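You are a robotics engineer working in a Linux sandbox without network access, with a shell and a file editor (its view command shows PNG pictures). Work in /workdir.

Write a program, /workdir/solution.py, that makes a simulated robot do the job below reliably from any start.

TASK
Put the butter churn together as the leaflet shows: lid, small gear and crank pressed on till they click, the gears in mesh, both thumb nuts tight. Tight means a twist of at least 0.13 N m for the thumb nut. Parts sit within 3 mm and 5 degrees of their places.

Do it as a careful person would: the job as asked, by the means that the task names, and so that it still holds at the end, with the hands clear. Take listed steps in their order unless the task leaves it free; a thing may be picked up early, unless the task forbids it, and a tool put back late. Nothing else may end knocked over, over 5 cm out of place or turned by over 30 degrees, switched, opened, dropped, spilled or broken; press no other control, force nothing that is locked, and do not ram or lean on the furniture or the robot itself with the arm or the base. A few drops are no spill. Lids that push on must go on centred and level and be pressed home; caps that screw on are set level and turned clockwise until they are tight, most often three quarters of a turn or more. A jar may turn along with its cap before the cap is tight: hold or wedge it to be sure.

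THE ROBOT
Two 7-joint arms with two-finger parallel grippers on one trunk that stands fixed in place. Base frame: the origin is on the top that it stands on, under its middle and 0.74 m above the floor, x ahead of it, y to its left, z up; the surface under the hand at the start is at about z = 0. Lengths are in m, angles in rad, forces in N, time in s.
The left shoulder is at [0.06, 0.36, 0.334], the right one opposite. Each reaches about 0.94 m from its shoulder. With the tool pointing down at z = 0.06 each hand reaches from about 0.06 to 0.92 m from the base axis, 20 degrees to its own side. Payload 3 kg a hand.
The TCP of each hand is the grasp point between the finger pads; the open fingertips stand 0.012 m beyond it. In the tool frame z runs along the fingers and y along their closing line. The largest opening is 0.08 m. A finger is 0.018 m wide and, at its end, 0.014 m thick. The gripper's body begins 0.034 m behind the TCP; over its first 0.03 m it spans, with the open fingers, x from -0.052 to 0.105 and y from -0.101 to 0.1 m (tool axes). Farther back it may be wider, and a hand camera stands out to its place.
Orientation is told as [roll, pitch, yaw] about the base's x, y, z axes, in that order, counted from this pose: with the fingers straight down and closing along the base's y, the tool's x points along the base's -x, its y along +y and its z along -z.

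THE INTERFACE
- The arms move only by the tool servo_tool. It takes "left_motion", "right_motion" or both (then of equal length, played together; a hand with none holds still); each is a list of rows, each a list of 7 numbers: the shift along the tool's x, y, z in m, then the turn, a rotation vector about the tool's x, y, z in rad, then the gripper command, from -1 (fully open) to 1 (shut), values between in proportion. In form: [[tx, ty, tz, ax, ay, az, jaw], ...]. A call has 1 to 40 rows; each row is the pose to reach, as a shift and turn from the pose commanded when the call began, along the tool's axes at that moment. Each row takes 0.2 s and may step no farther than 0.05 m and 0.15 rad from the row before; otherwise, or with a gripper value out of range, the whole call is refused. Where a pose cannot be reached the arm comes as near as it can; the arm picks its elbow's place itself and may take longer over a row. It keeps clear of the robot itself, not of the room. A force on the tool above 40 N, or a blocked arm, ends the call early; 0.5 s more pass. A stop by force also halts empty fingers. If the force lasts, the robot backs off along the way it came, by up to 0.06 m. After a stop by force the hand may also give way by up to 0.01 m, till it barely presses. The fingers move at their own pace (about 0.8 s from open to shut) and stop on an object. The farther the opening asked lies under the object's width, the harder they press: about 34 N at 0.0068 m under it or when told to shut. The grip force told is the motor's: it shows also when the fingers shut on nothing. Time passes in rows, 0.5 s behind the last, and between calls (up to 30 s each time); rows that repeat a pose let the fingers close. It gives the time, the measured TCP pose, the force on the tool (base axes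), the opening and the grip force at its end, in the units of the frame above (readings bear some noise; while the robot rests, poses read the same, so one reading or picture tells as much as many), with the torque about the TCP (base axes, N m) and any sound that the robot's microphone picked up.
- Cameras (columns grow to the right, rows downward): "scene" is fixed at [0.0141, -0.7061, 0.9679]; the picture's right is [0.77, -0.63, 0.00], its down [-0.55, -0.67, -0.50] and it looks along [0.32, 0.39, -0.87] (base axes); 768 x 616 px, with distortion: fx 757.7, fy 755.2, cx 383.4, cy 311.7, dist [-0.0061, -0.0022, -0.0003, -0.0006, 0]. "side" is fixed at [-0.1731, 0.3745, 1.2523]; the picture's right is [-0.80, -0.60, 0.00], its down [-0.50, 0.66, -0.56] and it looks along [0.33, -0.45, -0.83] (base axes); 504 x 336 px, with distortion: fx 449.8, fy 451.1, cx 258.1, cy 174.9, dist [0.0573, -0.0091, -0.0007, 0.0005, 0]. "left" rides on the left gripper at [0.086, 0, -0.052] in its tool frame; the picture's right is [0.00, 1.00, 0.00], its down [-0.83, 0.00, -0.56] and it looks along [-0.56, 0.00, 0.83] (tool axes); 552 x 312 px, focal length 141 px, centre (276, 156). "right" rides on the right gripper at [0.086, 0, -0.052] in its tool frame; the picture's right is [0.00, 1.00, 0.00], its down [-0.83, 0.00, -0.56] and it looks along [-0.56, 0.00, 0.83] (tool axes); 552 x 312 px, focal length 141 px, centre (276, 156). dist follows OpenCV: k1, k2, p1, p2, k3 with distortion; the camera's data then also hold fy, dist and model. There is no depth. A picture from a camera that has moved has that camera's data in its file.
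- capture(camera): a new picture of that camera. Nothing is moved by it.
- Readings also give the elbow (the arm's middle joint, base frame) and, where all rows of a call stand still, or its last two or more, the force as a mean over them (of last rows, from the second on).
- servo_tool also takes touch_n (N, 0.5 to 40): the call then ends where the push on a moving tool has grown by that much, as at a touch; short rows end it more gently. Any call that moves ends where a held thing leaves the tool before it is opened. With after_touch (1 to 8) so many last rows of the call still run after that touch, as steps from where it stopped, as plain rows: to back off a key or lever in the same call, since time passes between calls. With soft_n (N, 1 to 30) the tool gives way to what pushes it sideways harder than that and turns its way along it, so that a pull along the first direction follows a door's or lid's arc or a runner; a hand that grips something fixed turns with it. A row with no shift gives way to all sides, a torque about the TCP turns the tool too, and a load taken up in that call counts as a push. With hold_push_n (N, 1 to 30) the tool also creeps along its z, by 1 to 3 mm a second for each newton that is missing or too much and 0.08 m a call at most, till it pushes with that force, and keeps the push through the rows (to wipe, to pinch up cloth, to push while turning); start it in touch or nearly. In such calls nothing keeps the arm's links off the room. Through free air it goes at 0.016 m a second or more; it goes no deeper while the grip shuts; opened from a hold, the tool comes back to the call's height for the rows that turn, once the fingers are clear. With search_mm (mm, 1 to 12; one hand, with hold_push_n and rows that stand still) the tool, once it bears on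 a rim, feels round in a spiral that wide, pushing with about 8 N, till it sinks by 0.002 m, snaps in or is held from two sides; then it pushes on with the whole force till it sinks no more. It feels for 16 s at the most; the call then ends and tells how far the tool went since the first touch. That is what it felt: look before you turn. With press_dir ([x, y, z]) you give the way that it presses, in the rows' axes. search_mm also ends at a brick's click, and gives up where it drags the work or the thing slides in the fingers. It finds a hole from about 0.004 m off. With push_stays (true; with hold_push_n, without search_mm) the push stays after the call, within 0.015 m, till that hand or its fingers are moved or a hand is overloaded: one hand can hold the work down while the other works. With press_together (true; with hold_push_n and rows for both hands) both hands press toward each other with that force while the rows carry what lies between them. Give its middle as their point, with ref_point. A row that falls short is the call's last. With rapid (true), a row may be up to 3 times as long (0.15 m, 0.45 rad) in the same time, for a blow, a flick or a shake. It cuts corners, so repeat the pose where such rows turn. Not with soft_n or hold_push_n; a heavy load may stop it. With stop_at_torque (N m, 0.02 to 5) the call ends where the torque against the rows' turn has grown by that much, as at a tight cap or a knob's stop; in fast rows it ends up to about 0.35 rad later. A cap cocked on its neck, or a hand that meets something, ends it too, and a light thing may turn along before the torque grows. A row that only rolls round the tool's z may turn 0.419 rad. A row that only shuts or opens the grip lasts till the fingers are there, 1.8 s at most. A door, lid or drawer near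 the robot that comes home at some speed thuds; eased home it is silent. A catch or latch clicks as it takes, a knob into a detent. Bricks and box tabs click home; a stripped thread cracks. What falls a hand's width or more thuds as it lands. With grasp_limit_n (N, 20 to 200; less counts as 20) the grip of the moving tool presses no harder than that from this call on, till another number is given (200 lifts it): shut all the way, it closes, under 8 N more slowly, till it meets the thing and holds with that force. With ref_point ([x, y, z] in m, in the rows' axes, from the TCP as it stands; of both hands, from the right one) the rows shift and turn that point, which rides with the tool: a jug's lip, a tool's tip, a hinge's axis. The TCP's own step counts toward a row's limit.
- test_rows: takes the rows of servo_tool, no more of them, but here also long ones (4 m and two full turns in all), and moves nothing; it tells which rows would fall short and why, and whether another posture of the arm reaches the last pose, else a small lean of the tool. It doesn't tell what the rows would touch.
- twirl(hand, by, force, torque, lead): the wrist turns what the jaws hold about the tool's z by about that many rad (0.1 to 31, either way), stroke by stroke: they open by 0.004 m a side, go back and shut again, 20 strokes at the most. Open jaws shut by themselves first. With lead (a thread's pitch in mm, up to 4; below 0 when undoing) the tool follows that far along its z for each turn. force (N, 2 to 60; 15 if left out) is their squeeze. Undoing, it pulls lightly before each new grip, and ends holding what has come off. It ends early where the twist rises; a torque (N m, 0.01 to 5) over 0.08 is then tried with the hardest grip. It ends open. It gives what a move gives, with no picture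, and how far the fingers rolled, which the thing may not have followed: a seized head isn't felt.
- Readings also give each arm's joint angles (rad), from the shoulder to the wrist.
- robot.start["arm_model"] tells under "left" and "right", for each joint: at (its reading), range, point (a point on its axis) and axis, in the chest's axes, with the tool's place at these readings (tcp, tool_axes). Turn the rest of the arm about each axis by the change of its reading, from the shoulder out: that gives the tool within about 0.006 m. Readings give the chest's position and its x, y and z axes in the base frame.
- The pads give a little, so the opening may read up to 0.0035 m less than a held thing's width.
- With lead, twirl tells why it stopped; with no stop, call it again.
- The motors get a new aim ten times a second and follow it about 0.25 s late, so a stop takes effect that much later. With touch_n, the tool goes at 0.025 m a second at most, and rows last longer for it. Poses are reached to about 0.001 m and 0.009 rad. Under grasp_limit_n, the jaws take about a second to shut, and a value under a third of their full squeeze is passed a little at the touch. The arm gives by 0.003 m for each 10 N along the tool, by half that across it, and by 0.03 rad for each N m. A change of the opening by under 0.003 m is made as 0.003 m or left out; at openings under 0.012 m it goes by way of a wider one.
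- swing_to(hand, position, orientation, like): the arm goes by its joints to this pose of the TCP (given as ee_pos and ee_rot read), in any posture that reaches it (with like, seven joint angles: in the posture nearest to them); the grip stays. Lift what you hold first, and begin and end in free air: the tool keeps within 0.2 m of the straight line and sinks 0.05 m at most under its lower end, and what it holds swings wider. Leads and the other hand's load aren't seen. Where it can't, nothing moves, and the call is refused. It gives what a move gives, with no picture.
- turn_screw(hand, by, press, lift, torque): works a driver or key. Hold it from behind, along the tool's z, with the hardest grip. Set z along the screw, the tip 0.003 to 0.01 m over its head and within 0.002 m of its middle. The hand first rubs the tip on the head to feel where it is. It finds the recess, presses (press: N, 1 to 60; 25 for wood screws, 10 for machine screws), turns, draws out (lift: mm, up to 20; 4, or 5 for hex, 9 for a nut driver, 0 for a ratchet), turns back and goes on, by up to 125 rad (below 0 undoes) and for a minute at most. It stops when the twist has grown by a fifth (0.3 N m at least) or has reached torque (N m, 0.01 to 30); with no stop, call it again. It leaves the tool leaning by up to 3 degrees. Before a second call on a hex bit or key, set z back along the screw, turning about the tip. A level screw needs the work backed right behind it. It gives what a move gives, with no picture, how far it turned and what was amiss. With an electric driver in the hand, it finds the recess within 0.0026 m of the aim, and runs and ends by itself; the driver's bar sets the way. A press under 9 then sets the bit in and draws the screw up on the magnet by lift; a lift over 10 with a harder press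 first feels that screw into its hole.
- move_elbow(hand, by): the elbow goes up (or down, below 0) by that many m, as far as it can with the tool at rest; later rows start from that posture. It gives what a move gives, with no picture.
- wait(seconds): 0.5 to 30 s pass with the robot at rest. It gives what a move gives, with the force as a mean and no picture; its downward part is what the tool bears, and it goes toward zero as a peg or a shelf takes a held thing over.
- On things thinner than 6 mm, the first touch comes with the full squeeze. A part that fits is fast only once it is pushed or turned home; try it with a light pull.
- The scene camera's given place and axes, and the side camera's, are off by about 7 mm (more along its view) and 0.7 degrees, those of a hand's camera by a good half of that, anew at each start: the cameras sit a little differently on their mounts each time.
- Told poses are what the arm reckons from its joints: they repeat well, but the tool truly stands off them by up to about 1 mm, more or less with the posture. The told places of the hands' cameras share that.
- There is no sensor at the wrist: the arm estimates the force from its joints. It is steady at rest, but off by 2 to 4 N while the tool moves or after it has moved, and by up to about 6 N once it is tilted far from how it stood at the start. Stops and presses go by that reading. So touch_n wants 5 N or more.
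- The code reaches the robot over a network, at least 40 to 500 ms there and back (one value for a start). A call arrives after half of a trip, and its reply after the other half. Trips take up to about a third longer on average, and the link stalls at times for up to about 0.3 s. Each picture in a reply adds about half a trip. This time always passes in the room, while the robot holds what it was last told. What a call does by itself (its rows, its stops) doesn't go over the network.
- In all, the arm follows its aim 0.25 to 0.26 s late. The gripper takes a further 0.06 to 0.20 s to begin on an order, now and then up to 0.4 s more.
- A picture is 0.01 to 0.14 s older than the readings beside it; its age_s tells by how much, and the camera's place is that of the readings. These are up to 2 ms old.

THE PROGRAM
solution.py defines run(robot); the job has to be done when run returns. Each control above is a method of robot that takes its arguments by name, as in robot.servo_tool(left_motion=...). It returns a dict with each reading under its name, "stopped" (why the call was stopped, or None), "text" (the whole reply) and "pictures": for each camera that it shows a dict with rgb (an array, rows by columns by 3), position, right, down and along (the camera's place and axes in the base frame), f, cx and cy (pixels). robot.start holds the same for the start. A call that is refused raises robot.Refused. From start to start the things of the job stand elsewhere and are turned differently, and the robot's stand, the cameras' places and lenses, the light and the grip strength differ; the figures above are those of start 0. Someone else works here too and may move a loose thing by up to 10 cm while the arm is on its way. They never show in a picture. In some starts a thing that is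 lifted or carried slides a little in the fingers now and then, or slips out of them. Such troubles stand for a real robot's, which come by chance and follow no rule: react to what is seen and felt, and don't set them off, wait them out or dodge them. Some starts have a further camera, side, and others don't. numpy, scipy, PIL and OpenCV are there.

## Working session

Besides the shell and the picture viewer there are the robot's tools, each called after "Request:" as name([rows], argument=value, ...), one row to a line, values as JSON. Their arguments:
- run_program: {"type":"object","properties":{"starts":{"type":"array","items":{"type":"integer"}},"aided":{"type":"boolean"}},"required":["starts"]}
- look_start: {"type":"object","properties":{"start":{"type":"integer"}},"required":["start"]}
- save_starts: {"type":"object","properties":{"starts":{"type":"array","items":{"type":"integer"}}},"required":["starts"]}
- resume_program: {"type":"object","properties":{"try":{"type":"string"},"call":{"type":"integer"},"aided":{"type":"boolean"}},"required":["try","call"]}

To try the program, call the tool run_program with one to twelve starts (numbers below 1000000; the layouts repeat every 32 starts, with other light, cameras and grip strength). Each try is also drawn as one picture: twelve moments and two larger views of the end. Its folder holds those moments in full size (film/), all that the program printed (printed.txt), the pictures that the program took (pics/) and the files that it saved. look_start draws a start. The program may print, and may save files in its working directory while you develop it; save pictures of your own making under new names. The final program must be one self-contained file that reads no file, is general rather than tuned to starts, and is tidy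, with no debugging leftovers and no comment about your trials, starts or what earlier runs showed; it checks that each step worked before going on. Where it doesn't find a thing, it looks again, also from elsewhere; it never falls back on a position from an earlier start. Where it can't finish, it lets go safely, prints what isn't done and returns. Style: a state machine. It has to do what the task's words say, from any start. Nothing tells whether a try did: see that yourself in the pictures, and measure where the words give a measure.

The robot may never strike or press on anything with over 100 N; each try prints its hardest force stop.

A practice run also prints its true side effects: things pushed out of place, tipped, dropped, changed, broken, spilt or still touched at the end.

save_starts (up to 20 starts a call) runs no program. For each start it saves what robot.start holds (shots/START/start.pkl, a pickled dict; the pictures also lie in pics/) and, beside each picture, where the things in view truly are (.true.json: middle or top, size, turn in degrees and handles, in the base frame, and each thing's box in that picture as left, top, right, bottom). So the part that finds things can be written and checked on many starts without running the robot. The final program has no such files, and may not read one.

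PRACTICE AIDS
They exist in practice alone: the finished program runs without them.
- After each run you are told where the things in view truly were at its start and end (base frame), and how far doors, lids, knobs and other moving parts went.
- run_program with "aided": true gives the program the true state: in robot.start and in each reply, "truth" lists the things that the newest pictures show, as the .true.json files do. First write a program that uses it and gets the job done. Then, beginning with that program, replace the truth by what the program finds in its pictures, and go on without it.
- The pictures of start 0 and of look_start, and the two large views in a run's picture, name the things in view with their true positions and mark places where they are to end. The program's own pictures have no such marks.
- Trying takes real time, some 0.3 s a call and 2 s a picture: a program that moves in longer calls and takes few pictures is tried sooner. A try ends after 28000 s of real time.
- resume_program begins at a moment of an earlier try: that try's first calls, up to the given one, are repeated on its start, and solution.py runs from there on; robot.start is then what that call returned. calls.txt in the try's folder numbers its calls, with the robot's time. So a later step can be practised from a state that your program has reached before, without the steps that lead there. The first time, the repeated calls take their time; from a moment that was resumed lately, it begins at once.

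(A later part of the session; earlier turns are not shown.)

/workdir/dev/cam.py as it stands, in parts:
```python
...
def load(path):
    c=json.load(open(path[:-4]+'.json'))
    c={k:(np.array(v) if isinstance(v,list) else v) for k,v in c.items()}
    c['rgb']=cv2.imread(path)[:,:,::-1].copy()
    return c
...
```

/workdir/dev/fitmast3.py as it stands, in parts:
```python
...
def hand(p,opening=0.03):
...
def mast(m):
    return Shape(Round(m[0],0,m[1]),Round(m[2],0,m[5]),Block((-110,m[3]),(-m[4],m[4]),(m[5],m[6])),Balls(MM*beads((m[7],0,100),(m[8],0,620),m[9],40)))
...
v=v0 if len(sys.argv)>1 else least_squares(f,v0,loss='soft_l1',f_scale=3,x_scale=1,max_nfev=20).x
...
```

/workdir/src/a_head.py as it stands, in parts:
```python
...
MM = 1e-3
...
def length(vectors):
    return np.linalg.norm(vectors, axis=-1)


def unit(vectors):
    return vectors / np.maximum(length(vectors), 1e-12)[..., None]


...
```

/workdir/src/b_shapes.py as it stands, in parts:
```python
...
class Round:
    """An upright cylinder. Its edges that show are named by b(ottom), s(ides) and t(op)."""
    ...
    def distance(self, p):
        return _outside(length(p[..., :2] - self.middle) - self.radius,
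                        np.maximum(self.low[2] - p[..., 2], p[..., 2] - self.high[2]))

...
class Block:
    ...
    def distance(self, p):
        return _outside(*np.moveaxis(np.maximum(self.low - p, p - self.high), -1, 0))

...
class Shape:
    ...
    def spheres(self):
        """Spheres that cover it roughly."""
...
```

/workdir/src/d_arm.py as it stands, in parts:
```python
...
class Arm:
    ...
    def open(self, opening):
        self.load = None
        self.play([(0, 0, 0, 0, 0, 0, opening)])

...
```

```bash
cd /workdir && cat dev/load.py dev/aid.py dev/plantest.py dev/fitmast3.py dev/ov.py dev/tab3.py dev/tab.py; ls runs; ls runs/017* | head -30
```

```text
import os,sys,glob,time,pickle; sys.path.insert(0,'/workdir/dev')
for f in sorted(glob.glob('/workdir/src/[a-h]_*.py')): exec(compile(open(f).read(),f,'exec'))
exec(open('/workdir/dev/aid.py').read())
from truth import truth,start
from cam import proj
np.set_printoptions(precision=3,suppress=True,linewidth=200)
class Fake:
    def __init__(s,k): s.start=start(k)
def sheet(tiles,n,name='/workdir/dev/m.png'):
    tiles=list(tiles)+[0*tiles[0]]*(-len(tiles)%n)
    cv2.imwrite(name,np.vstack([np.hstack(tiles[i:i+n]) for i in range(0,len(tiles),n)]))
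NAMES={'small gear':SMALL_GEAR,'thumb nut':NUT,'black sleeve':SLEEVE,'large gear':LARGE_GEAR,'gear bridge':BRIDGE,'butter churn crank':CRANK,'butter churn lid':LID,'maple paddle':PADDLE,'butter churn jar':JAR,'butter churn leaflet':LEAFLET}
BOX={JAR:(0,0,62.5),PADDLE:(0,0,74),LID:(0,0,34),SMALL_GEAR:(0,0,8),LARGE_GEAR:(0,0,28.5),SLEEVE:(0,0,16),BRIDGE:(0,20.5,4.5),NUT:(0,0,6.5),CRANK:(29.5,0,19.5)}
def true_thing(t):
    k=NAMES[t['name']]; c=t['centre']; R=turn(z=t['yaw']*DEG)
    if k is LEAFLET: return Thing(k,shift(c[0],c[1])@R@k.rests[0],0.012)
    p=shift(*c)@R@turn(x=t['tilt']*DEG if t['tilt']>20 else 0)@shift(*-np.array(BOX[k])*MM)
    if t['tilt']<=20 and p[2,3]<0.002: p[2,3]=0
    return Thing(k,p)
import os,sys,glob,time,pickle; sys.path.insert(0,'/workdir/dev')
for f in ['a_head','b_shapes','c_kin','d_arm','e_room','f_plan']: exec(compile(open(f'/workdir/src/{f}.py').read(),f,'exec'))
exec(open('/workdir/dev/aid.py').read())
from truth import truth,start
class Fake:
    def __init__(s,k): s.start=start(k)
def table_of(s):
    lf=[t for t in truth(s) if 'leaflet' in t['name']][0]
    return pickle.load(open('/workdir/dev/tables.pkl','rb'))[s]
def go(room,arm,q,state):
    other=room.arms[1-room.arms.index(arm)]
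    n=0
    if np.abs(other.posture-other.parked).max()>1e-6:
        n+=len(room.route(other,other.parked)); other.posture=other.parked
    r=room.route(arm,q); arm.posture=q; return len(r)
def why(room,arm,q,opening):
    c,r=arm.chain.spheres(q,hand_spheres(opening)); c=c[0]; other=room.arms[1-room.arms.index(arm)]; out=[]
    for k,(n,o) in enumerate(room.walls): d=o-c@n-r; out.append((d.min(),f'wall{k}',d.argmin()))
    d=c[:,2]-r; out.append((d.min(),'floor',d.argmin()))
    for th,name in [(t,t.kind.name) for t in room.things]+list(zip(room.fixtures(),('mast','pedL','pedR')))+[(room.body(other,other.parked,0.08,0.038),'other')]:
        d=th.kind.distance(th.pose,c)-r-th.margin
        if th.pose is arm.chain.foot: d+=0.022; d[:13]=9
        out.append((d.min(),name,d.argmin()))
    return [(round(a*1e3,1),b,int(c)) for a,b,c in sorted(out)[:3]]
def diagnose(room,kind):
  for th in room.loose(kind):
    th.margin=0.0005
    for arm in room.arms:
      for grip in kind.grips:
        R=[]
        for yaw in grasp_yaws(th,grip):
            for lean in np.arange(-30,61,15)*DEG:
                T=grasp_pose(th,grip,yaw,lean)[None]; q,ok=arm.chain.solve(T,arm.chain.guess(T,0))
                if ok[0]: w=why(room,arm,q,grip.width*MM+SPARE); R.append((min(w[0][0],1),round(yaw/DEG),round(lean/DEG),round(float(arm.chain.slack(q)[0]),2),w))
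        R.sort(key=lambda r:-r[0]+abs(r[2])*1e-3); print(kind.name,th.pose[:3,3].round(3),arm.name,len(R))
        for r in R[:5]: print('   ',str(r[1:]).replace('np.float64',''))
for s in map(int,sys.argv[1:]):
    t0=time.time(); rb=Fake(s); arms=[Arm(rb,n) for n in ('left','right')]; room=Room(arms); P=Planner(room)
    (cx,cy,yaw,hx,hy)=table_of(s)
    room.table=Thing(Shape(Block((-hx/MM,hx/MM),(-hy/MM,hy/MM),(-30,0))),shift(cx,cy)@turn(z=yaw))
    for d,o in (((1,0,0),hx+0.02),((0,1,0),hy+0.15),((0,-1,0),hy+0.15)):
        n=room.table.pose[:3,:3]@d; room.walls.append((n,n@room.table.pose[:3,3]+o))
    room.things=[true_thing(t) for t in truth(s)]
    for a in arms[::-1]:
        T=a.pose.copy(); T[2,3]=max(T[2,3],0.36); a.parked=a.posture=a.chain.solve(T[None],a.posture)[0][0]
    for a in arms[::-1]: q=room.parking(a); room.route(a,q); a.posture=a.parked=q
    jar=room.loose(JAR)[0]; room.churn=jar.pose.copy(); room.fitted=[jar]
    out=f'{s}: park {[a.chain.tool(a.parked)[0,:3,3].round(2).tolist() for a in arms]} '
    try:
        for step in STEPS:
            for k in range(3):
                pick,direct=P.choose(step,room.loose(step.kind)); arm=pick.lane.arm; th=pick.thing
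                arm.gap=pick.grip.width*MM+SPARE; n1=go(room,arm,pick.lane.posture,0)
                room.things.remove(th); arm.load=th; arm.hold=pick.hold; arm.grip=pick.grip
                if direct:
                    lane,sw=P.fitting(arm,step,pick.grip,arm.hold); n2=go(room,arm,lane.posture,0)
                    th.pose=lane.pose@arm.hold; th.margin=0.002; jar.margin=0.002
                    if step.kind is LID: room.churn=shift(*room.churn[:3,3])@turn(z=heading(th.pose))
                    room.fitted.append(th)
                else:
                    lane,pose=P.staging(arm,step,th.kind,pick.grip,arm.hold); n2=go(room,arm,lane.posture,0); th.pose=pose
                arm.load=None; room.things.append(th)
                out+=f"{step.kind.name[:3]}{arm.name[0].upper()}"+('' if direct else f"~({pick.lean/DEG:.0f},{np.degrees(np.arctan2(-lane.pose[2,0]*-1,-lane.pose[2,2])):.0f})")+(f'[{sw:.1f}]' if direct and sw else '')+(f'<{n1},{n2}>' if n1+n2>2 else '')+' '
                if direct: break
            else: out+='LOOP '; break
    except Trouble as e:
        out+=f'FAIL {e}'
        if os.environ.get('WHY'): diagnose(room,step.kind)
    print(out,f'{time.time()-t0:.0f}s',flush=True)
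exec(open('/workdir/dev/load.py').read())
S=pickle.load(open('dev/contacts.pkl','rb')); rb=Fake(28); A={n:Arm(rb,n) for n in ('left','right')}
def hand(p,opening=0.03):
    half=opening/MM/2
    fingers = [beads((-3, side * (half + y), z), (3, side * (half + y), z), radius, 2)
               for side in (-1, 1) for y, z, radius in ((7, 5, 7), (8, -5, 7), (14, -16, 9), (16, -27, 9))]
    body = [beads((x, -91, -44), (x, 91, -44), 10, 14) for x in (-7, 7)]
    body += [beads((0, -p[0], -62), (0, p[0], -62), p[1], 9), beads((0, -p[2], -82), (0, p[2], -82), p[3], 9),
             beads((-p[4], 0, -57), (-p[4], 0, -80), 18, 2), beads((p[5], 0, -p[6]), (p[5], 0, -p[6]), p[7], 1),
             beads((40, 0, -98), (68, 0, -80), 10, 3), beads((0, -p[8], -125), (0, p[8], -125), 31, 4),
             beads((0, 0, -135), (0, 0, -240), p[9], 5)]
    return np.vstack(fingers + body) * MM
def mast(m):
    return Shape(Round(m[0],0,m[1]),Round(m[2],0,m[5]),Block((-110,m[3]),(-m[4],m[4]),(m[5],m[6])),Balls(MM*beads((m[7],0,100),(m[8],0,620),m[9],40)))
p0=np.array([80,22,78,26,38,93,63,22,60,46.]); m0=np.array([50,32,35,75,22,80,95,0,-170,20.])
M=[s for s in S if s[1]==(0,0) and s[5]=="the robot's body"]; F=[s for s in S if s[1]==(0,0) and s[5]=='free']
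L={n:(A[n].chain.links(np.array([s[3] for s in M if s[0]==n]))) for n in A}
def dist(p,m,SS,arg=False):
    out=[]
    for n in A:
        c,r=A[n].chain.spheres(np.array([s[3] for s in SS if s[0]==n]),hand(p))
        d=mast(m).distance(np.eye(4),c,0.12)-r; out.append(d.argmin(1)-18 if arg else d.min(1))
    return np.concatenate(out)/MM
v0=np.r_[p0,m0,10]
def f(v):
    e=dist(v[:10],v[10:20],M)-v[20]; g=dist(v[:10],v[10:20],F)-v[20]
    return np.r_[np.where(e>0,e,0.25*e),np.minimum(g,0),(v-v0)*np.r_[[1.5]*10,[0.3]*10,3]]
import sys
v=v0 if len(sys.argv)>1 else least_squares(f,v0,loss='soft_l1',f_scale=3,x_scale=1,max_nfev=20).x
print(v.round(1)); r=dist(v[:10],v[10:20],M); idx=dist(v[:10],v[10:20],M,True)
print(len(M),np.percentile(r,[1,5,25,50,75,95,99])); print('free',np.sort(dist(v[:10],v[10:20],F))[:10])
for lo,hi,name in ((-18,0,'links'),(0,16,'fing'),(16,44,'low'),(44,53,'mid'),(53,62,'up'),(62,64,'box'),(64,65,'cam'),(65,68,'stalk'),(68,72,'bulge'),(72,80,'wrist')):
    k=(idx>=lo)&(idx<hi)
    if k.any(): print(name,k.sum(),np.percentile(r[k],[0,10,50,90,100]).round(1))
exec(open('/workdir/dev/load.py').read())
def tile(c,shape,pose,centre,half,N=480):
    c={k:(np.array(v) if isinstance(v,list) else v) for k,v in c.items()}
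    u,v=proj(c,centre); d=(centre-c['position'])@c['along']; h=half/d*c['f']
    if not(0<u<c['rgb'].shape[1] and 0<v<c['rgb'].shape[0]): return None
    a,b=np.meshgrid(u+np.linspace(-h,h,N),v+np.linspace(-h,h,N))
    im=cv2.remap(c['rgb'],(a-.5).astype('f'),(b-.5).astype('f'),cv2.INTER_CUBIC)[:,:,::-1].copy()
    im=(255*(im/255.)**0.6).astype(np.uint8)
    xy=cv2.undistortPoints(np.dstack([a,b]).reshape(-1,1,2),np.array([[c['f'],0,c['cx']],[0,c.get('fy',c['f']),c['cy']],[0,0,1]]),c.get('dist')).reshape(-1,2)
    rays=unit(xy[:,:1]*c['right']+xy[:,1:]*c['down']+c['along'])
    m=np.isfinite(np.concatenate([shape.hit(pose,c['position'],r) for r in np.array_split(rays,20)])).reshape(N,N).astype(np.uint8)
    cv2.drawContours(im,cv2.findContours(m,cv2.RETR_LIST,cv2.CHAIN_APPROX_NONE)[0],-1,(0,0,255),1)
    return im
if __name__=='__main__':
    T=[]
    for s in (18,1,28,10,12,8,0,24):
        rb=Fake(s); c=rb.start['pictures']['scene']
        for n in ('left','right'):
            a=Arm(rb,n); t=tile(c,Room.body(a,a.posture,0.08).kind,np.eye(4),apply(a.pose,[0.01,0,-0.07]),0.15)
            if t is not None and len(T)<8: T.append(t)
    for s in (1,21,13,28): T.append(tile(start(s)['pictures']['scene'],MAST,np.eye(4),np.array([0,0,0.07]),0.15))
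    sheet([t for t in T if t is not None],4)
exec(open('dev/tab.py').read().split("tiles=[]")[0])
res=0.01
X,Y=np.meshgrid(np.arange(1.3,-0.7,-res),np.arange(1.2,-1.3,-res),indexing='ij')
P=np.dstack([X,Y,0*X]); out={}
for s in range(32):
    st=start(s); tot=np.zeros(X.shape)
    for n,c in st['pictures'].items():
        if s==6 and n=='scene': continue
        c={k:(np.array(v) if isinstance(v,list) else v) for k,v in c.items()}
        t,ref=tones(c['rgb'])
        m=((t[...,0]<0.16)&(abs(t[...,1])<0.05)&(t[...,2]>-0.7)).astype(np.float32)
        uv=(proj(c,P)-0.5).astype(np.float32); d=(P-c['position'])@c['along']
        tot+=cv2.remap(m,uv[...,0],uv[...,1],cv2.INTER_LINEAR)*(d>0.05)*(np.linalg.norm(P-c['position'],axis=2)<4*c['position'][2])>0.5
    m=cv2.morphologyEx((tot>0).astype(np.uint8),cv2.MORPH_OPEN,np.ones((5,5),np.uint8))
    n,lab,stt,_=cv2.connectedComponentsWithStats(m); k=1+stt[1:,4].argmax()
    (cx,cy),(a,b),ang=cv2.minAreaRect(P[lab==k][:,:2].astype(np.float32))
    if a>b: a,b,ang=b,a,ang+90
    ang=(ang+90)%180-90
    out[s]=(cx,cy,np.radians(ang),a/2,b/2); print(s,np.round(out[s],2))
pickle.dump(out,open('dev/tables.pkl','wb'))
import sys; sys.path.insert(0,'/workdir/dev')
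from truth import *; from cam import proj
import cv2
def tones(rgb):
    l=np.log(cv2.GaussianBlur(rgb.astype(np.float32),(0,0),0.6)+8)
    t=np.dstack([l[...,0]-l[...,2], l[...,1]-(l[...,0]+l[...,2])/2, l.mean(2)])
    ok=t[(t[...,2]>np.log(60))&(rgb.max(2)<250)]
    seed=np.percentile(ok[:,0],8)
    ref=np.median(ok[ok[:,0]<seed+0.12],0)
    return t-ref,ref
tiles=[]
res=0.01
X,Y=np.meshgrid(np.arange(1.3,-0.7,-res),np.arange(1.2,-1.3,-res),indexing='ij')
P=np.dstack([X,Y,0*X])
for s in range(32):
    st=start(s); tot=np.zeros(X.shape); im=np.zeros(X.shape+(3,),np.uint8); refs=[]
    for n,c in st['pictures'].items():
        c={k:(np.array(v) if isinstance(v,list) else v) for k,v in c.items()}
        t,ref=tones(c['rgb']); refs.append(ref.round(2).tolist())
        m=((t[...,0]<0.16)&(abs(t[...,1])<0.05)&(t[...,2]>-0.7)).astype(np.float32)
        uv=(proj(c,P)-0.5).astype(np.float32); d=(P-c['position'])@c['along']
        v=cv2.remap(m,uv[...,0],uv[...,1],cv2.INTER_LINEAR)*(d>0.05)*(np.linalg.norm(P-c['position'],axis=2)<4*c['position'][2])>0.5
        tot+=v
        im[v]+=np.array({'scene':(120,0,0),'side':(120,0,0),'left':(0,200,0),'right':(0,0,200)}[n],np.uint8)
    m=cv2.morphologyEx((tot>0).astype(np.uint8),cv2.MORPH_OPEN,np.ones((5,5),np.uint8))
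    n,lab,stt,_=cv2.connectedComponentsWithStats(m); k=1+stt[1:,4].argmax()
    pts=np.argwhere(lab==k)[:,::-1]; r=cv2.minAreaRect(pts.astype(np.float32))
    cv2.polylines(im,[cv2.boxPoints(r).astype(int)],True,(255,255,255))
    for x,y in ((0,0),(.06,.36),(.06,-.36)): cv2.circle(im,(int((1.2-y)/res),int((1.3-x)/res)),6,(0,255,255))
    cv2.putText(im,f'{s} {max(r[1]):.0f}x{min(r[1]):.0f} {r[2]:.0f}',(3,12),0,0.4,(255,255,255))
    tiles.append(im); print(s,refs)
cv2.imwrite('dev/m.png',np.vstack([np.hstack(tiles[i*8:i*8+8]) for i in range(4)]))
003_start0
004_start0
005_start0
005_start32
006_start0
006_start32
007_start28
008_start28
009_start28
010_start28
011_start28
012_start28
013_start28
014_start28
015_start12
015_start19
015_start28
015_start5
016_start28
017_start12
017_start19
017_start28
017_start5
runs/017_start12:
calls.txt
data.pkl
film
film.png
pics
printed.txt
solution.py

runs/017_start19:
calls.txt
data.pkl
film
film.png
pics
printed.txt
solution.py

runs/017_start28:
calls.txt
data.pkl
film
film.png
pics
printed.txt
solution.py

runs/017_start5:
calls.txt
data.pkl
```

```bash
cd /workdir && cat dev/fing2.py dev/lib0.py dev/ex12.py dev/cam.py dev/truth.py; ls shots/0 shots/0/*; cat shots/0/pics/*left*.true.json | head -60
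```

```text
import sys; sys.path.insert(0,'/workdir/dev')
import numpy as np, cv2, pickle
from scipy.spatial.transform import Rotation as Rot
from scipy.optimize import least_squares
from scipy.sparse import lil_matrix
from truth import start
CAM=np.array([0.086,0,-0.052])
al=np.array([-0.086,0,0.127]); al/=np.linalg.norm(al)
CR=np.array([[0,1,0],np.cross(al,[0,1,0]),al]).T
def pr(x,P):
    R=CR@Rot.from_rotvec(x[3:]).as_matrix(); d=(P-CAM-x[:3])@R
    return d[:,:2]/d[:,2:]*141.3+[276,156]
names='w zt z1 p wf o1 o2 z2 w3 o3 z3 w4 o4 k bz bx zt2'.split()
g0=np.array([8.8,11.8,-3,9,8.8,14.3,15.5,-4,10.3,25.5,-21,10.4,25.3,16.5,-33,14,11.5])
W=np.full(len(g0),0.05); W[[names.index(n) for n in ('zt','zt2','z2')]]=30
def segs(g):
    w,zt,z1,p,wf,o1,o2,z2,w3,o3,z3,w4,o4,k,bz,bx,zt2=g
    # start, end, polarity (+1: brighter on the left of travel for the +y finger), count
    return [((w,1,zt),(w,p,zt),5),((w,p,zt),(w,p,z1),8),((w,p,z1),(-w,p,z1),6),((-w,p,z1),(-w,1,z1),5),
            ((wf,o1,zt2),(wf,o1,-4),8),((wf,o2,z2),(w3,o3,z3),14),((w3,o3,z3),(w4,o4,-30),8),((-wf,p,z1),(-w3,k,-20),8)]
def points(g,gap):
    P=[];T=[];ID=[]
    for i,(a,b,n) in enumerate(segs(g)):
        a=np.array(a)*1e-3;b=np.array(b)*1e-3
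        for sg in (1,-1):
            t=np.linspace(0.17,0.83,n)[:,None]; Q=a+(b-a)*t; Q[:,1]=sg*(Q[:,1]+gap/2); d=(b-a)*[1,sg,1]*sg
            P.append(Q);T.append(np.tile(d/np.linalg.norm(d),(n,1)));ID+= [i]*n
    n=30; Q=np.c_[np.full(n,g[15]*1e-3),np.linspace(-0.085,0.085,n),np.full(n,g[14]*1e-3)]
    P.append(Q);T.append(np.tile([0,1.,0],(n,1)));ID+=[8]*n
    return np.vstack(P),np.vstack(T),np.array(ID)
def normals(x,P,T):
    uv=pr(x,P); t=pr(x,P+T*1e-4)-uv; t/=np.linalg.norm(t,axis=1)[:,None]
    return uv,np.c_[-t[:,1],t[:,0]]
POL=np.array([-1,-1,-1,-1,1,1,1,-1,1])
def find(gray,uv,n,pol,reach):
    s=np.arange(-reach-1,reach+1.01,0.25)
    t=np.c_[n[:,1],-n[:,0]]
    prof=0
    for k in (-0.7,0,0.7):
        Q=(uv[:,None]+s[None,:,None]*n[:,None]+k*t[:,None]-0.5).astype(np.float32)
        prof=prof+cv2.remap(gray,Q[...,0],Q[...,1],cv2.INTER_CUBIC)/3
    d=(prof[:,6:]-prof[:,:-6])*pol[:,None]; s=s[3:-3]
    i=np.clip(d[:,1:-1].argmax(1)+1,1,len(s)-2); r=np.arange(len(i))
    a,b,c=d[r,i-1],d[r,i],d[r,i+1]
    off=s[i]+0.25*np.clip((a-c)/(2*np.minimum(a-2*b+c,-1e-6)),-1,1)
    return off,b
def coarse(gray,g,gap):
    P,T,ID=points(g,gap); m=ID<4
    gx=cv2.Sobel(cv2.GaussianBlur(gray,(0,0),0.8),cv2.CV_32F,1,0); gy=cv2.Sobel(cv2.GaussianBlur(gray,(0,0),0.8),cv2.CV_32F,0,1)
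    best=(-1e9,None)
    du,dv=np.meshgrid(np.arange(-16,17),np.arange(-16,17))
    for d in np.arange(-0.012,0.0121,0.001):
        x=np.r_[np.array([-0.83,0,0.56])*d,0,0,0]; uv,n=normals(x,P[m],T[m])
        U=np.round(uv[:,0,None,None]-0.5+du).astype(int);V=np.round(uv[:,1,None,None]-0.5+dv).astype(int)
        v=(gx[V,U]*n[:,0,None,None]+gy[V,U]*n[:,1,None,None])*POL[ID[m]][:,None,None]
        sc=np.tanh(v/100).sum(0); j=np.unravel_index(sc.argmax(),sc.shape)
        if sc[j]>best[0]: best=(sc[j],x,uv+[du[j],dv[j]])
    _,x,tg=best
    return np.r_[least_squares(lambda t:(pr(np.r_[t,0,0,0],P[m])-tg).ravel(),x[:3],x_scale=1e-3).x,0,0,0]
def observe(gray,x,g,gap,reach):
    P,T,ID=points(g,gap); uv,n=normals(x,P,T); off,st=find(gray,uv,n,POL[ID],reach)
    return uv+n*off[:,None],n,np.clip((st-4)/20,0,1)
def fitcam(obs,x,g):
    f=lambda x:np.concatenate([(((pr(x,points(g,gap)[0])-q)*n).sum(1)*w) for gap,(q,n,w) in obs]+[x/np.r_[[0.004]*3,[0.007]*3]*0.15])
    return least_squares(f,x,x_scale=[1e-3]*3+[1e-2]*3,loss='cauchy',f_scale=0.3).x
if __name__=='__main__':
    groups=[]
    G=lambda c:cv2.cvtColor(c['rgb'],cv2.COLOR_RGB2GRAY).astype(np.float32)
    for run in ('runs/006_start0','runs/006_start32'):
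        log=pickle.load(open(run+'/log.pkl','rb'))
        for n in ('right','left'): groups.append([(G(l[2]),l[5]) for l in log if l[0]=='fing' and l[1]==n and l[5]>0.01])
    for s in range(1,32):
        st=start(s)
        for n in ('right','left'): groups.append([(G(st['pictures'][n]),0.08)])
    g=g0.copy()
    P,T,ID=points(g,0.08); x=np.r_[CR@np.array([2.9,0.18,-2.84])*1e-3,np.radians([-0.253,0.145,-0.019])]
    uv,n=normals(x,P,T); gr=groups[0][0][0]
    smp=lambda q:gr[q[:,1].astype(int),q[:,0].astype(int)]
    for i in range(9): POL[i]=np.sign(np.mean((smp(uv+2.5*n)-smp(uv-2.5*n))[ID==i]))
    print(POL, uv[ID==8][:2])
    X=[coarse(gr[0][0],g,gr[0][1]) for gr in groups]
    for it,reach in enumerate((4,3,2,2)):
        O=[[(gap,observe(im,x,g,gap,reach)) for im,gap in gr] for gr,x in zip(groups,X)]
        X=[fitcam(o,x,g) for o,x in zip(O,X)]
        def f(v):
            g=v[:len(g0)]; out=[]
            PP={}
            for k,o in enumerate(O):
                x=v[len(g0)+6*k:][:6]
                for gap,(q,n,w) in o:
                    if gap not in PP: PP[gap]=points(g,gap)[0]
                    out.append(((pr(x,PP[gap])-q)*n).sum(1)*w*(2 if len(o)>1 else 1))
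                out.append(x/np.r_[[0.004]*3,[0.007]*3]*0.15)
            out.append((g-g0)*W); return np.concatenate(out)
        v=np.r_[g,np.concatenate(X)]; n=len(f(v)); S=lil_matrix((n,len(v))); S[:,:len(g0)]=1; r=0
        for k,o in enumerate(O):
            m=len(o)*len(ID)+6; S[r:r+m,len(g0)+6*k:len(g0)+6*k+6]=1; r+=m
        from scipy.optimize._numdiff import approx_derivative
        for j in range(5):
            r=f(v); w=1/np.sqrt(1+(r/0.3)**2); J=approx_derivative(f,v,abs_step=1e-6,method='2-point',sparsity=S).multiply(w[:,None]).tocsr()
            v=v-np.linalg.solve((J.T@J).toarray(),J.T@(r*w))
        g=v[:len(g0)]; X=list(v[len(g0):].reshape(-1,6))
        print(dict(zip(names,g.round(2).tolist())),np.median(abs(f(v))))
    X=np.array(X); print('mean',X[:,:3].mean(0)*1e3,np.degrees(X[:,3:].mean(0)),'sd',X[:,:3].std(0)*1e3,np.degrees(X[:,3:].std(0)))
    for x in X[:4]: print((CR.T@x[:3]*1e3).round(2),np.degrees(x[3:]).round(3))
    R=np.array([(((pr(x,points(g,gap)[0])-q)*n).sum(1)*np.where(w>0.5,1,np.nan)) for o,x in zip(O,X) for gap,(q,n,w) in o])
    for i in range(9): print(i,np.nanmedian(R[:,ID==i],0).round(2),np.nanmedian(abs(R[:,ID==i])).round(2))
    pickle.dump((g,X),open('dev/fing.pkl','wb'))
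import numpy as np, cv2, pickle, time
from scipy.spatial.transform import Rotation as Rot
R0=np.diag([-1.,1.,-1.])
def rpy(r=0,p=0,y=0): return Rot.from_euler('xyz',[r,p,y]).as_matrix()@R0
def torpy(R): return Rot.from_matrix(R@R0.T).as_euler('xyz')
class Arm:
    def __init__(s,robot,name,st):
        s.robot=robot; s.n=name; s.jaw=-1.0; s.take(st); s.p=s.mp.copy(); s.R=s.mR.copy()
    def take(s,r):
        s.last=r; n=s.n
        s.mp=np.array(r[n+'_ee_pos']); s.mR=rpy(*r[n+'_ee_rot']); s.F=np.array(r[n+'_wrist_force']); s.M=np.array(r[n+'_moment'])
        s.gap=r[n+'_finger_gap']; s.gf=r[n+'_grip_force']; s.q=np.array(r[n+'_joint angles'])
    def rows(s,p,R,jaw,step=0.04,ang=0.13,hold=0):
        d=s.R.T@(p-s.p); w=Rot.from_matrix(s.R.T@R).as_rotvec()
        n=max(1,int(np.ceil(max(np.linalg.norm(d)/step,np.linalg.norm(w)/ang))))
        rows=[[*(d*k/n),*(w*k/n),jaw] for k in range(1,n+1)]
        return [[float(x) for x in r] for r in rows+[rows[-1]]*hold]
    def go(s,p=None,R=None,jaw=None,step=0.04,ang=0.13,hold=0,**kw):
        p=s.p if p is None else np.array(p,float); R=s.R if R is None else R
        if jaw is not None: s.jaw=jaw
        rows=s.rows(p,R,s.jaw,step,ang,hold)
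        if len(rows)>40:
            w=Rot.from_matrix(s.R.T@R).as_rotvec()
            s.go((s.p+p)/2,s.R@Rot.from_rotvec(w/2).as_matrix(),None,step,ang,0,**kw)
            return s.go(p,R,None,step,ang,hold,**kw)
        r=s.robot.servo_tool(**{s.n+'_motion':rows},**kw)
        s.take(r)
        if r['stopped'] or kw.get('hold_push_n'):
            s.p=s.mp.copy(); s.R=s.mR.copy()
        else: s.p=p.copy(); s.R=R.copy()
        return r
    def show(s,tag=''):
        print(f"{tag} t={s.last['t']} {s.n} p={np.round(s.mp,4)} err={np.round((s.mp-s.p)*1000,1)} rpy={np.round(torpy(s.mR),3)} F={s.F} M={s.M} gap={s.gap} gf={s.gf} q={s.q} stop={s.last['stopped']}")
CAM=np.array([0.086,0,-0.052])
def things(r):
    T={}
    for t in r['truth']: T.setdefault(t['name'],[]).append(t)
    return T
def campose(P,dist,elev,az,off):
    """camera at dist from P, seen at elevation elev, looking along azimuth az; P sits off rad from tool z toward -x"""
    pitch=-(np.pi/2-elev-off)
    R=rpy(0,pitch,az)
    d=np.array([np.cos(az)*np.cos(elev),np.sin(az)*np.cos(elev),-np.sin(elev)])
    return np.asarray(P)-d*dist-R@CAM,R
def extra(r):
    return ' | '.join(l for l in r['text'].split('\n') if not l.startswith(('t:','left_','right_','chest','left joints','right joints')))
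def Rz(a): return Rot.from_euler('z',a).as_matrix()
def wrap(a,p=2*np.pi): return (a+p/2)%p-p/2
class Aid:
    def __init__(s,robot):
        s.robot=robot; st=robot.start; s.L=Arm(robot,'left',st); s.R=Arm(robot,'right',st); s.T={}; s.see(st); s.log=[]
        for A in (s.L,s.R): A.jaw=1-A.gap/0.04 if A.gf<5 else 1; A.jaw=float(np.clip(A.jaw,-1,1))
    def see(s,r):
        s.T.update(things(r))
    def cap(s,cam,name=''):
        r=s.robot.capture(camera=cam); s.see(r); s.log.append((name,cam,r['pictures'][cam],r['truth'],s.L.gap,s.R.gap)); pickle.dump(s.log,open('log.pkl','wb')); return r
    def tell(s,*names):
        for n in names:
            for t in s.T.get(n,[]): print('    ',n,t['centre'],t['yaw'],t['tilt'],t['foot_top_z'])
    def c(s,n,i=0): return np.array(s.T[n][i]['centre'])
    def yaw(s,n,i=0): return np.radians(s.T[n][i]['yaw'])
def sh(A,tag):
    print(f"{tag}: t={A.last['t']} p={np.round(A.mp*1000,1)} rpy={np.round(np.degrees(torpy(A.mR)),1)} F={A.F} M={A.M} gap={A.gap} gf={A.gf} {extra(A.last)}")
def jaw(g): return float(np.clip(1-g/0.04,-1,1))
def pick(A,c,z,R,open_=0.045,up=0.26,**kw):
    A.go([A.p[0],A.p[1],max(A.p[2],up)],step=0.05); A.go([c[0],c[1],up],R,jaw=jaw(open_),step=0.05,ang=0.145); A.go([c[0],c[1],z+0.02],step=0.04); A.go([c[0],c[1],z],step=0.01)
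    A.go(jaw=1,**kw); sh(A,'grip'); A.go([c[0],c[1],up],step=0.04)
def push(A,n,rows=5,**kw):
    r=A.go(hold=rows-1,hold_push_n=n,**kw); sh(A,f'push {n} {kw}'); return r
def sync(A): A.p=A.mp.copy(); A.R=A.mR.copy()
def exact(A,p,R=None,**k):
    R=A.R if R is None else R; p=np.array(p,float)
    A.go(p,R,**k)
    for i in range(2):
        if np.linalg.norm(A.mp-p)<0.0005: break
        sync(A); A.go(p,R,step=0.01)
def leave(A,z,g=0.035):
    A.go(jaw=jaw(g)); A.go([A.p[0],A.p[1],z],step=0.04); sync(A)
import pickle,time,re
def run(robot):
    t0=time.time(); L,R=Arm(robot,'left'),Arm(robot,'right'); rng=np.random.default_rng(int(L.pose[0,3]*1e4))
    def to(a,T):
        q,ok=a.chain.solve(T[None],a.chain.guess(T[None],0.0)); a.swing(q[0])
    L.move(shift(z=0.08)@L.pose); R.move(shift(z=0.05)@R.pose)
    to(R,pointing(0.3,-0.7,0.6,-1.0))
    data=[]
    def row(a,b): d=inverse(a)@b; return [float(x) for x in (*d[:3,3],*rotvec(d),0.25)]
    L.open(0.03); R.open(0.03)
    for arm,other,centre,home,angs,n in ((L,R,(0,0),(0.22,0.1),(-50,130),130),(L,R,(0.06,-0.36),(0.25,-0.1),(10,110),60),(R,L,(0,0),(0.22,-0.1),(-130,50),60),(R,L,(0.06,-0.36),(0.3,-0.15),(-20,90),40)):
        if arm is R: to(L,pointing(0.4,0.45,0.6,0.3))
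        for k,yaw0 in enumerate((-150,-90,-30,30)):
            yaw0=yaw0*DEG+(0 if arm is L else 2.0)
            to(arm,pointing(*home,0.36,yaw0))
            got=0
            for it in range(n*4):
                if got>=n//4: break
                a=rng.uniform(*angs)*DEG; z=rng.choice([0.016,0.033,0.033,0.045,0.1,0.17,0.2]); yaw=yaw0+rng.uniform(-0.75,0.75); lean=rng.choice([0,0,0,0,-15,15,30,45])*DEG
                u=np.array([np.cos(a),np.sin(a)]); side=np.array([-u[1],u[0]])*rng.uniform(-0.04,0.04)
                A=pointing(*(centre+side+u*(0.24 if centre==(0,0) else 0.33)),z,yaw,lean); B=pointing(*(centre+side+u*0.04),z,yaw,lean)
                q,ok=arm.chain.solve(A[None],arm.posture)
                if not ok[0] or arm.chain.slack(q)[0]<0.1: continue
                res=robot.test_rows(**{arm.name+'_motion':[row(arm.pose,shift(z=0.12)@A),row(arm.pose,A),row(arm.pose,B)]})
                data.append((arm.name,centre,A,B,q[0],other.posture,res['text'])); got+=1
        to(arm,pointing(*home,0.4,0.0))
    pickle.dump(data,open('data.pkl','wb')); print('real',time.time()-t0,len(data)); print([d[-1][20:] for d in data[:12]])
import json, cv2, numpy as np
def load(path):
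    c=json.load(open(path[:-4]+'.json'))
    c={k:(np.array(v) if isinstance(v,list) else v) for k,v in c.items()}
    c['rgb']=cv2.imread(path)[:,:,::-1].copy()
    return c
def proj(c,P):
    d=np.asarray(P)-c['position']
    z=d@c['along']; x=d@c['right']/z; y=d@c['down']/z
    if 'dist' in c:
        k1,k2,p1,p2,k3=c['dist']; r2=x*x+y*y; g=1+r2*(k1+r2*(k2+r2*k3))
        x,y=x*g+2*p1*x*y+p2*(r2+2*x*x), y*g+p1*(r2+2*y*y)+2*p2*x*y
    return np.stack([c['cx']+c['f']*x,c['cy']+c.get('fy',c['f'])*y],-1)
def rectify(c,o,u,v,n,m,res):
    a,b=np.meshgrid((np.arange(n)-n/2)*res,(np.arange(m)-m/2)*res)
    P=np.asarray(o)+a[...,None]*np.asarray(u)+b[...,None]*np.asarray(v)
    uv=(proj(c,P)-0.5).astype(np.float32)
    return cv2.remap(c['rgb'],uv[...,0],uv[...,1],cv2.INTER_CUBIC)
import json,glob,pickle,numpy as np
def truth(s):
    T={}
    for f in sorted(glob.glob(f'/workdir/shots/{s}/pics/*.true.json')):
        for t in json.load(open(f))['things']:
            T[(t['name'],tuple(t['centre']))]=t
    return [T[k] for k in sorted(T)]
def start(s): return pickle.load(open(f'/workdir/shots/{s}/start.pkl','rb'))
shots/0/start.pkl

shots/0:
pics
start.pkl

shots/0/pics:
000_left.json
000_left.png
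000_left.true.json
000_right.json
000_right.png
000_right.true.json
000_scene.json
000_scene.png
000_scene.true.json
000_side.json
000_side.png
000_side.true.json
{"time_s": 0.0, "things": [{"name": "butter churn jar", "centre": [0.231, -0.254, 0.063], "size": [0.116, 0.116, 0.125], "yaw": 158.0, "tilt": 0, "foot_top_z": [0.0, 0.125]}, {"name": "maple paddle", "centre": [0.492, -0.096, 0.074], "size": [0.103, 0.103, 0.148], "yaw": 70.0, "tilt": 0, "foot_top_z": [0.0, 0.148], "box": [218, 0, 282, 53]}, {"name": "large gear", "centre": [0.193, 0.073, 0.029], "size": [0.051, 0.051, 0.057], "yaw": 67.0, "tilt": 0, "foot_top_z": [0.0, 0.057]}, {"name": "gear bridge", "centre": [0.324, -0.418, 0.005], "size": [0.108, 0.063, 0.009], "yaw": -81.0, "tilt": 0, "foot_top_z": [0.0, 0.009]}, {"name": "black sleeve", "centre": [0.442, -0.193, 0.016], "size": [0.016, 0.015, 0.032], "yaw": 138.0, "tilt": 0, "foot_top_z": [0.0, 0.032]}, {"name": "black sleeve", "centre": [0.367, 0.088, 0.016], "size": [0.016, 0.015, 0.032], "yaw": 110.0, "tilt": 0, "foot_top_z": [0.0, 0.032]}, {"name": "butter churn lid", "centre": [0.479, -0.311, 0.034], "size": [0.122, 0.122, 0.068], "yaw": -101.0, "tilt": 0, "foot_top_z": [0.0, 0.068], "box": [82, 0, 164, 53]}, {"name": "small gear", "centre": [0.272, 0.155, 0.008], "size": [0.027, 0.027, 0.016], "yaw": 104.0, "tilt": 0, "foot_top_z": [0.0, 0.016]}, {"name": "thumb nut", "centre": [0.529, -0.48, 0.007], "size": [0.025, 0.025, 0.013], "yaw": 94.0, "tilt": 0, "foot_top_z": [0.0, 0.013], "box": [38, 38, 62, 55]}, {"name": "thumb nut", "centre": [0.539, -0.596, 0.007], "size": [0.025, 0.025, 0.013], "yaw": 161.0, "tilt": 0, "foot_top_z": [0.0, 0.013], "box": [0, 50, 7, 61]}, {"name": "butter churn crank", "centre": [0.226, -0.581, 0.012], "size": [0.078,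 0.022, 0.039], "yaw": 96.0, "tilt": 81, "foot_top_z": [-0.004, 0.028]}, {"name": "butter churn leaflet", "centre": [0.686, -0.265, 0.133], "size": [0.42, 0.193, 0.265], "yaw": -89.0, "tilt": 0, "foot_top_z": [0.0, 0.265], "box": [0, 80, 280, 249]}]}
```

View /workdir/start0/pics/000_scene.png

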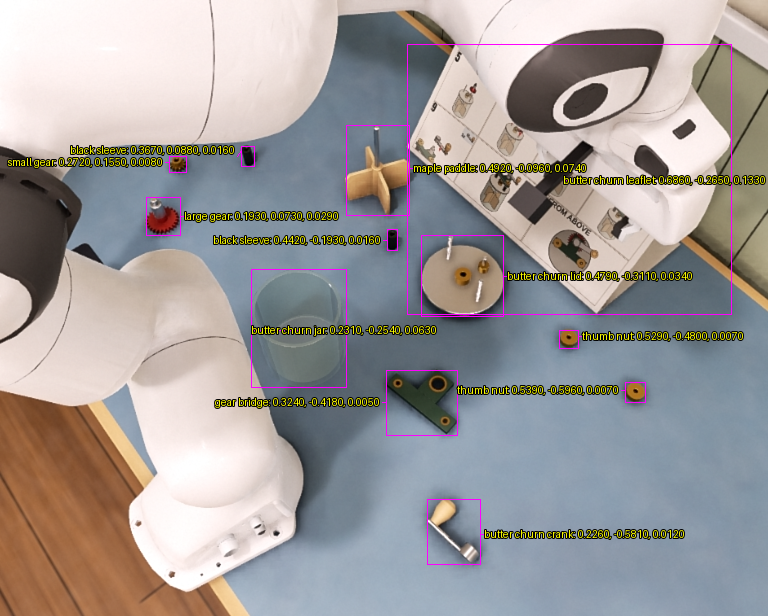

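```bash
cd /workdir && export OMP_NUM_THREADS=1 && python - <<'E'
import pickle,collections,numpy as np
S=pickle.load(open('dev/contacts.pkl','rb'))
print(collections.Counter((s[0],s[1],s[5]) for s in S))
d=pickle.load(open('runs/017_start28/data.pkl','rb'))
for x in d[:8]: print(x[-1])
E
cat dev/fitmast.py
```

```text
Counter({('left', (0, 0), "the robot's body"): 395, ('right', (0, 0), "the robot's body"): 192, ('left', (0.06, -0.36), 'the other arm'): 101, ('left', (0.06, -0.36), "the robot's body"): 71, ('left', (0, 0), 'free'): 65, ('right', (0, 0), 'free'): 30, ('right', (0.06, -0.36), "the robot's body"): 22, ('left', (0, 0), 'the other arm'): 1, ('right', (0, 0), 'the other arm'): 1})
left hand would fall short: row 3 (row 3: the arm would meet the robot's body; short by 0.05 m and 0.0 rad; no clear posture reaches the last pose from here)
left hand would fall short: row 3 (row 3: the arm would meet the robot's body; short by 0.044 m and 0.0 rad; no clear posture reaches the last pose from here)
left hand would fall short: row 3 (row 3: the arm would meet the robot's body; short by 0.064 m and 0.0 rad; no clear posture reaches the last pose from here; it does with the tool turned by [0.332, 0.401, 0.0] rad about the base axes)
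left hand would fall short: row 3 (row 3: the arm would meet the robot's body; short by 0.027 m and 0.0 rad; no clear posture reaches the last pose from here)
left hand would fall short: row 3 (row 3: the arm would meet the robot's body; short by 0.045 m and 0.0 rad; no clear posture reaches the last pose from here)
left hand would fall short: row 3 (row 3: the arm would meet the robot's body; short by 0.041 m and 0.0 rad; no clear posture reaches the last pose from here)
left hand would fall short: row 3 (row 3: the arm would meet the robot's body; short by 0.015 m and 0.0 rad; no clear posture reaches the last pose from here)
left hand would fall short: row 3 (row 3: the arm would meet the robot's body; short by 0.095 m and 0.0 rad; no clear posture reaches the last pose from here)
exec(open('/workdir/dev/load.py').read())
import re,collections
D=sum([pickle.load(open(f,'rb')) for f in glob.glob('runs/017*/data.pkl')],[])
rb=Fake(28); A={n:Arm(rb,n) for n in ('left','right')}
S=[];cnt=collections.Counter()
for n,centre,a,b,q,qo,text in D:
    m=re.search(r'short: row ([\d, ]+) \(row (\d): (.*?); short by ([\d.]+) m and ([\d.]+) rad',text)
    if not m: cnt[(n,centre,'free')]+=1; S.append((n,centre,b,q,qo,'free')); continue
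    cnt[(n,centre,m[2],m[3][:32])]+=1
    if m[2]=='3' and float(m[5])<0.01 and 'meet' in m[3]:
        T=shift(*unit(a[:3,3]-b[:3,3])*float(m[4]))@b
        S.append((n,centre,T,q,qo,m[3][19:]))
for k in sorted(cnt,key=str):
    if cnt[k]>4: print(k,cnt[k])
out=[]
for n,centre,T,q,qo,why in S:
    q,ok=A[n].chain.solve(T[None],q)
    if ok[0]: out.append((n,centre,T,q[0],qo,why))
pickle.dump(out,open('dev/contacts.pkl','wb'))
```

```bash
cd /workdir && export OMP_NUM_THREADS=1 && sed -i 's/c,0.12)-r/c)-r/' dev/fitmast3.py && python dev/fitmast3.py x
```

```text
[  80.   22.   78.   26.   38.   93.   63.   22.   60.   46.   50.   32.   35.   75.   22.   80.   95.    0. -170.   20.   10.]
587 [-35.045 -24.155 -16.899  -7.      4.23   17.201  41.02 ]
free [-11.065  -9.866  -8.533  -7.831  -7.661  -7.607  -6.871  -5.704  -2.946  -1.435]
fing 17 [-7.9 -7.8 -7.7  2.6 13.4]
```

```bash
cd /workdir && export OMP_NUM_THREADS=1 && sed -i 's|return np.concatenate(out)/MM|return np.concatenate(out)/(1 if arg else MM)|' dev/fitmast3.py && cat >> dev/fitmast3.py <<'E'
import matplotlib
E
sed -i '$d' dev/fitmast3.py; cat >> dev/fitmast3.py <<'E'
# where the nearest hand point lies, for the free samples that the model calls blocked
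for n in A:
    SS=[s for s in F if s[0]==n]
    c,r=A[n].chain.spheres(np.array([s[3] for s in SS]),hand(v[:10])); d=mast(v[10:20]).distance(np.eye(4),c)-r
    for k in np.flatnonzero(d.min(1)<0.008): j=d[k].argmin(); print(n,j-18,(c[k,j]*1e3).round(),round(r[j]*1e3),round(d[k,j]*1e3,1),'tcp',(SS[k][2][:3,3]*1e3).round())
E
python dev/fitmast3.py x
```

```text
[  80.   22.   78.   26.   38.   93.   63.   22.   60.   46.   50.   32.   35.   75.   22.   80.   95.    0. -170.   20.   10.]
587 [-35.045 -24.155 -16.899  -7.      4.23   17.201  41.02 ]
free [-11.065  -9.866  -8.533  -7.831  -7.661  -7.607  -6.871  -5.704  -2.946  -1.435]
links 28 [-68.4 -38.3 -14.3  26.4  29.6]
fing 79 [-7.9 -7.8 -3.7 12.3 38.4]
low 119 [-16.  -16.    2.2  13.8  72.5]
mid 103 [-28.7 -24.1 -19.7  -1.9  36.5]
up 66 [-33.  -25.8 -16.8   8.   34.9]
box 34 [-23.  -23.  -16.9  12.8  17.3]
cam 120 [-21.1 -21.   -2.5   9.5  51.7]
stalk 3 [-12.5 -12.5 -12.3  -2.4   0.1]
bulge 15 [-21.6 -21.6  -0.9  40.3  72.2]
wrist 20 [-25.8 -13.6  -2.6   6.   17. ]
left 53 [-22. -39. 282.] 26 7.3 tcp [ 39.  10. 200.]
left 64 [-35.  48. 233.] 22 7.0 tcp [ 50.  10. 170.]
left 64 [-52. -49. 263.] 22 7.1 tcp [ 39. -26. 200.]
left 64 [-55.  39. 263.] 22 -2.9 tcp [ 37.  25. 200.]
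left 64 [-55. -43. 233.] 22 2.1 tcp [ 36. -20. 170.]
left 0 [ 41. -21.  94.] 7 -7.6 tcp [ 41.   1. 100.]
left 53 [-37. -43. 252.] 26 -1.4 tcp [ 40. -31. 170.]
left 64 [-33.  45. 233.] 22 4.0 tcp [ 45.  -6. 170.]
left 64 [-59. -44. 263.] 22 2.4 tcp [ 33. -30. 200.]
left 64 [-25. -39. 233.] 22 1.6 tcp [ 55.   8. 170.]
left 64 [-62. -39. 233.] 22 1.5 tcp [ 30. -28. 170.]
left 64 [-34. -47. 233.] 22 5.8 tcp [ 50.  -7. 170.]
left 68 [-26. -39. 291.] 31 2.0 tcp [ 41. -26. 170.]
left 0 [43. -8. 94.] 7 -7.8 tcp [ 53.  12. 100.]
left 64 [-55. -31. 233.] 22 -8.5 tcp [ 38. -41. 170.]
left 64 [-18.  36. 263.] 22 7.2 tcp [ 21. -49. 200.]
left 64 [-61. -31. 233.] 22 -6.9 tcp [ 32. -25. 170.]
left 0 [46. 23. 94.] 7 -5.7 tcp [ 32.  41. 100.]
left 68 [-32. -38. 321.] 31 3.1 tcp [ 35. -27. 200.]
right 8 [42. -4. 94.] 7 -7.7 tcp [ 44. -25. 100.]
right 64 [-67.  27. 263.] 22 -11.1 tcp [ 26.  32. 200.]
right 1 [32. 35. 15.] 7 -9.9 tcp [18. 53. 16.]
right 64 [-42. -47. 263.] 22 6.2 tcp [ 42.  -7. 200.]
right 71 [-20.  27. 321.] 31 5.6 tcp [ 45.   9. 200.]
right -2 [-37. -56. 377.] 52 4.3 tcp [ 32.  37. 170.]
right 64 [-26.  40. 263.] 22 5.6 tcp [ 54.  -7. 200.]
```

```bash
cd /workdir && export OMP_NUM_THREADS=1 && cat > dev/fitmast4.py <<'E'
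exec(open('/workdir/dev/fitmast3.py').read().split("def mast(m)")[0])
p0=np.array([80,22,78,26,38,93,63,22,60,46.])
M=[s for s in S if s[1]==(0,0) and s[5]=="the robot's body"]; F=[s for s in S if s[1]==(0,0) and s[5]=='free']
def cs(SS):
    out=[A[n].chain.spheres(np.array([s[3] for s in SS if s[0]==n]),hand(p0)) for n in A]
    return np.concatenate([o[0] for o in out])[:,18:]/MM,out[0][1][18:]/MM
(cm,r),(cf,_)=cs(M),cs(F)
def seg(p,a,b):
    a,b=np.array(a,float),np.array(b,float); t=np.clip((p-a)@(b-a)/((b-a)@(b-a)),0,1); return length(p-a-t[...,None]*(b-a))
def d(c,m):
    return np.minimum(Round(m[0],-50,m[1]).distance(c*MM)/MM,seg(c,(m[2],0,100),(m[3],0,400))-m[4])-r
def f(m):
    e=d(cm,m).min(1); g=d(cf,m).min(1)
    return np.r_[e,2*np.minimum(g,0)]
m=least_squares(f,[35,80,0,-100,25.],loss='cauchy',f_scale=3).x; print(m.round(1))
e=d(cm,m); idx=e.argmin(1); e=e.min(1); print(np.percentile(e,[1,5,25,50,75,95,99]).round(1),'free',np.sort(d(cf,m).min(1))[:8].round(1))
for lo,hi,name in ((0,16,'fing'),(16,44,'low'),(44,53,'mid'),(53,62,'up'),(62,64,'box'),(64,65,'cam'),(65,68,'stalk'),(68,72,'bulge'),(72,80,'wrist')):
    k=(idx>=lo)&(idx<hi)
    if k.any(): print(name,k.sum(),np.percentile(e[k],[0,10,30,50,70,90,100]).round(1))
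# picture: contact sphere rims in (radial, z)
im=np.full((900,700,3),255,np.uint8)
for k in range(len(cm)):
    c=cm[k,idx[k]]; ax=np.array([np.interp(c[2],[100,400],[m[2],m[3]]),0]); u=unit(c[:2]-ax); q=c[:2]-u*r[idx[k]]
    col=(255,0,0) if idx[k]<16 else (0,0,255) if idx[k]==64 else (0,150,0)
    cv2.circle(im,(int(350+q[0]*2),int(880-c[2]*2)),2,col,-1)
im2=np.full((900,500,3),255,np.uint8)
for k in range(len(cm)):
    c=cm[k,idx[k]]; ax=np.array([np.interp(c[2],[100,400],[m[2],m[3]]),0]); u=unit(c[:2]-ax); q=c[:2]-u*r[idx[k]]-ax
    col=(255,0,0) if idx[k]<16 else (0,0,255) if idx[k]==64 else (0,150,0)
    cv2.circle(im2,(int(250+q[0]*2.5),int((680 if c[2]<110 else 220)-q[1]*2.5)),2,col,-1)
for y in (220,680): cv2.circle(im2,(250,y),75,(0,0,0),1)
cv2.imwrite('dev/m.png',np.hstack([im,im2]))
E
python dev/fitmast4.py
```

```text
[ 38.8  81.2   3.8 -73.1  17.2]
[-11.7  -7.3  -2.8   1.2   8.   23.   46.1] free [-6.6 -5.2 -4.7 -3.5 -2.4 -0.3 -0.   0.2]
fing 46 [ 5.8  7.1  8.7 17.9 20.5 21.3 24.7]
low 171 [-6.2 -3.4 -0.6  1.8  5.9 15.1 41.9]
mid 42 [-5.8 -3.5  0.1  3.7  7.4 16.8 26.7]
up 35 [-5.8 -2.8  0.8  6.5  9.2 39.5 70.3]
box 45 [-8.3 -3.8 -0.2  3.   6.2  7.8 10.7]
cam 186 [-13.4  -7.4  -4.8  -2.6   2.   13.9  46.1]
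stalk 2 [1.7 2.  2.7 3.4 4.  4.7 5. ]
bulge 32 [-14.9 -10.8  -5.6  -3.2  -0.2  18.3  60.7]
wrist 28 [-5.  -2.1 -0.8  0.9  1.8  4.8 17.3]
```

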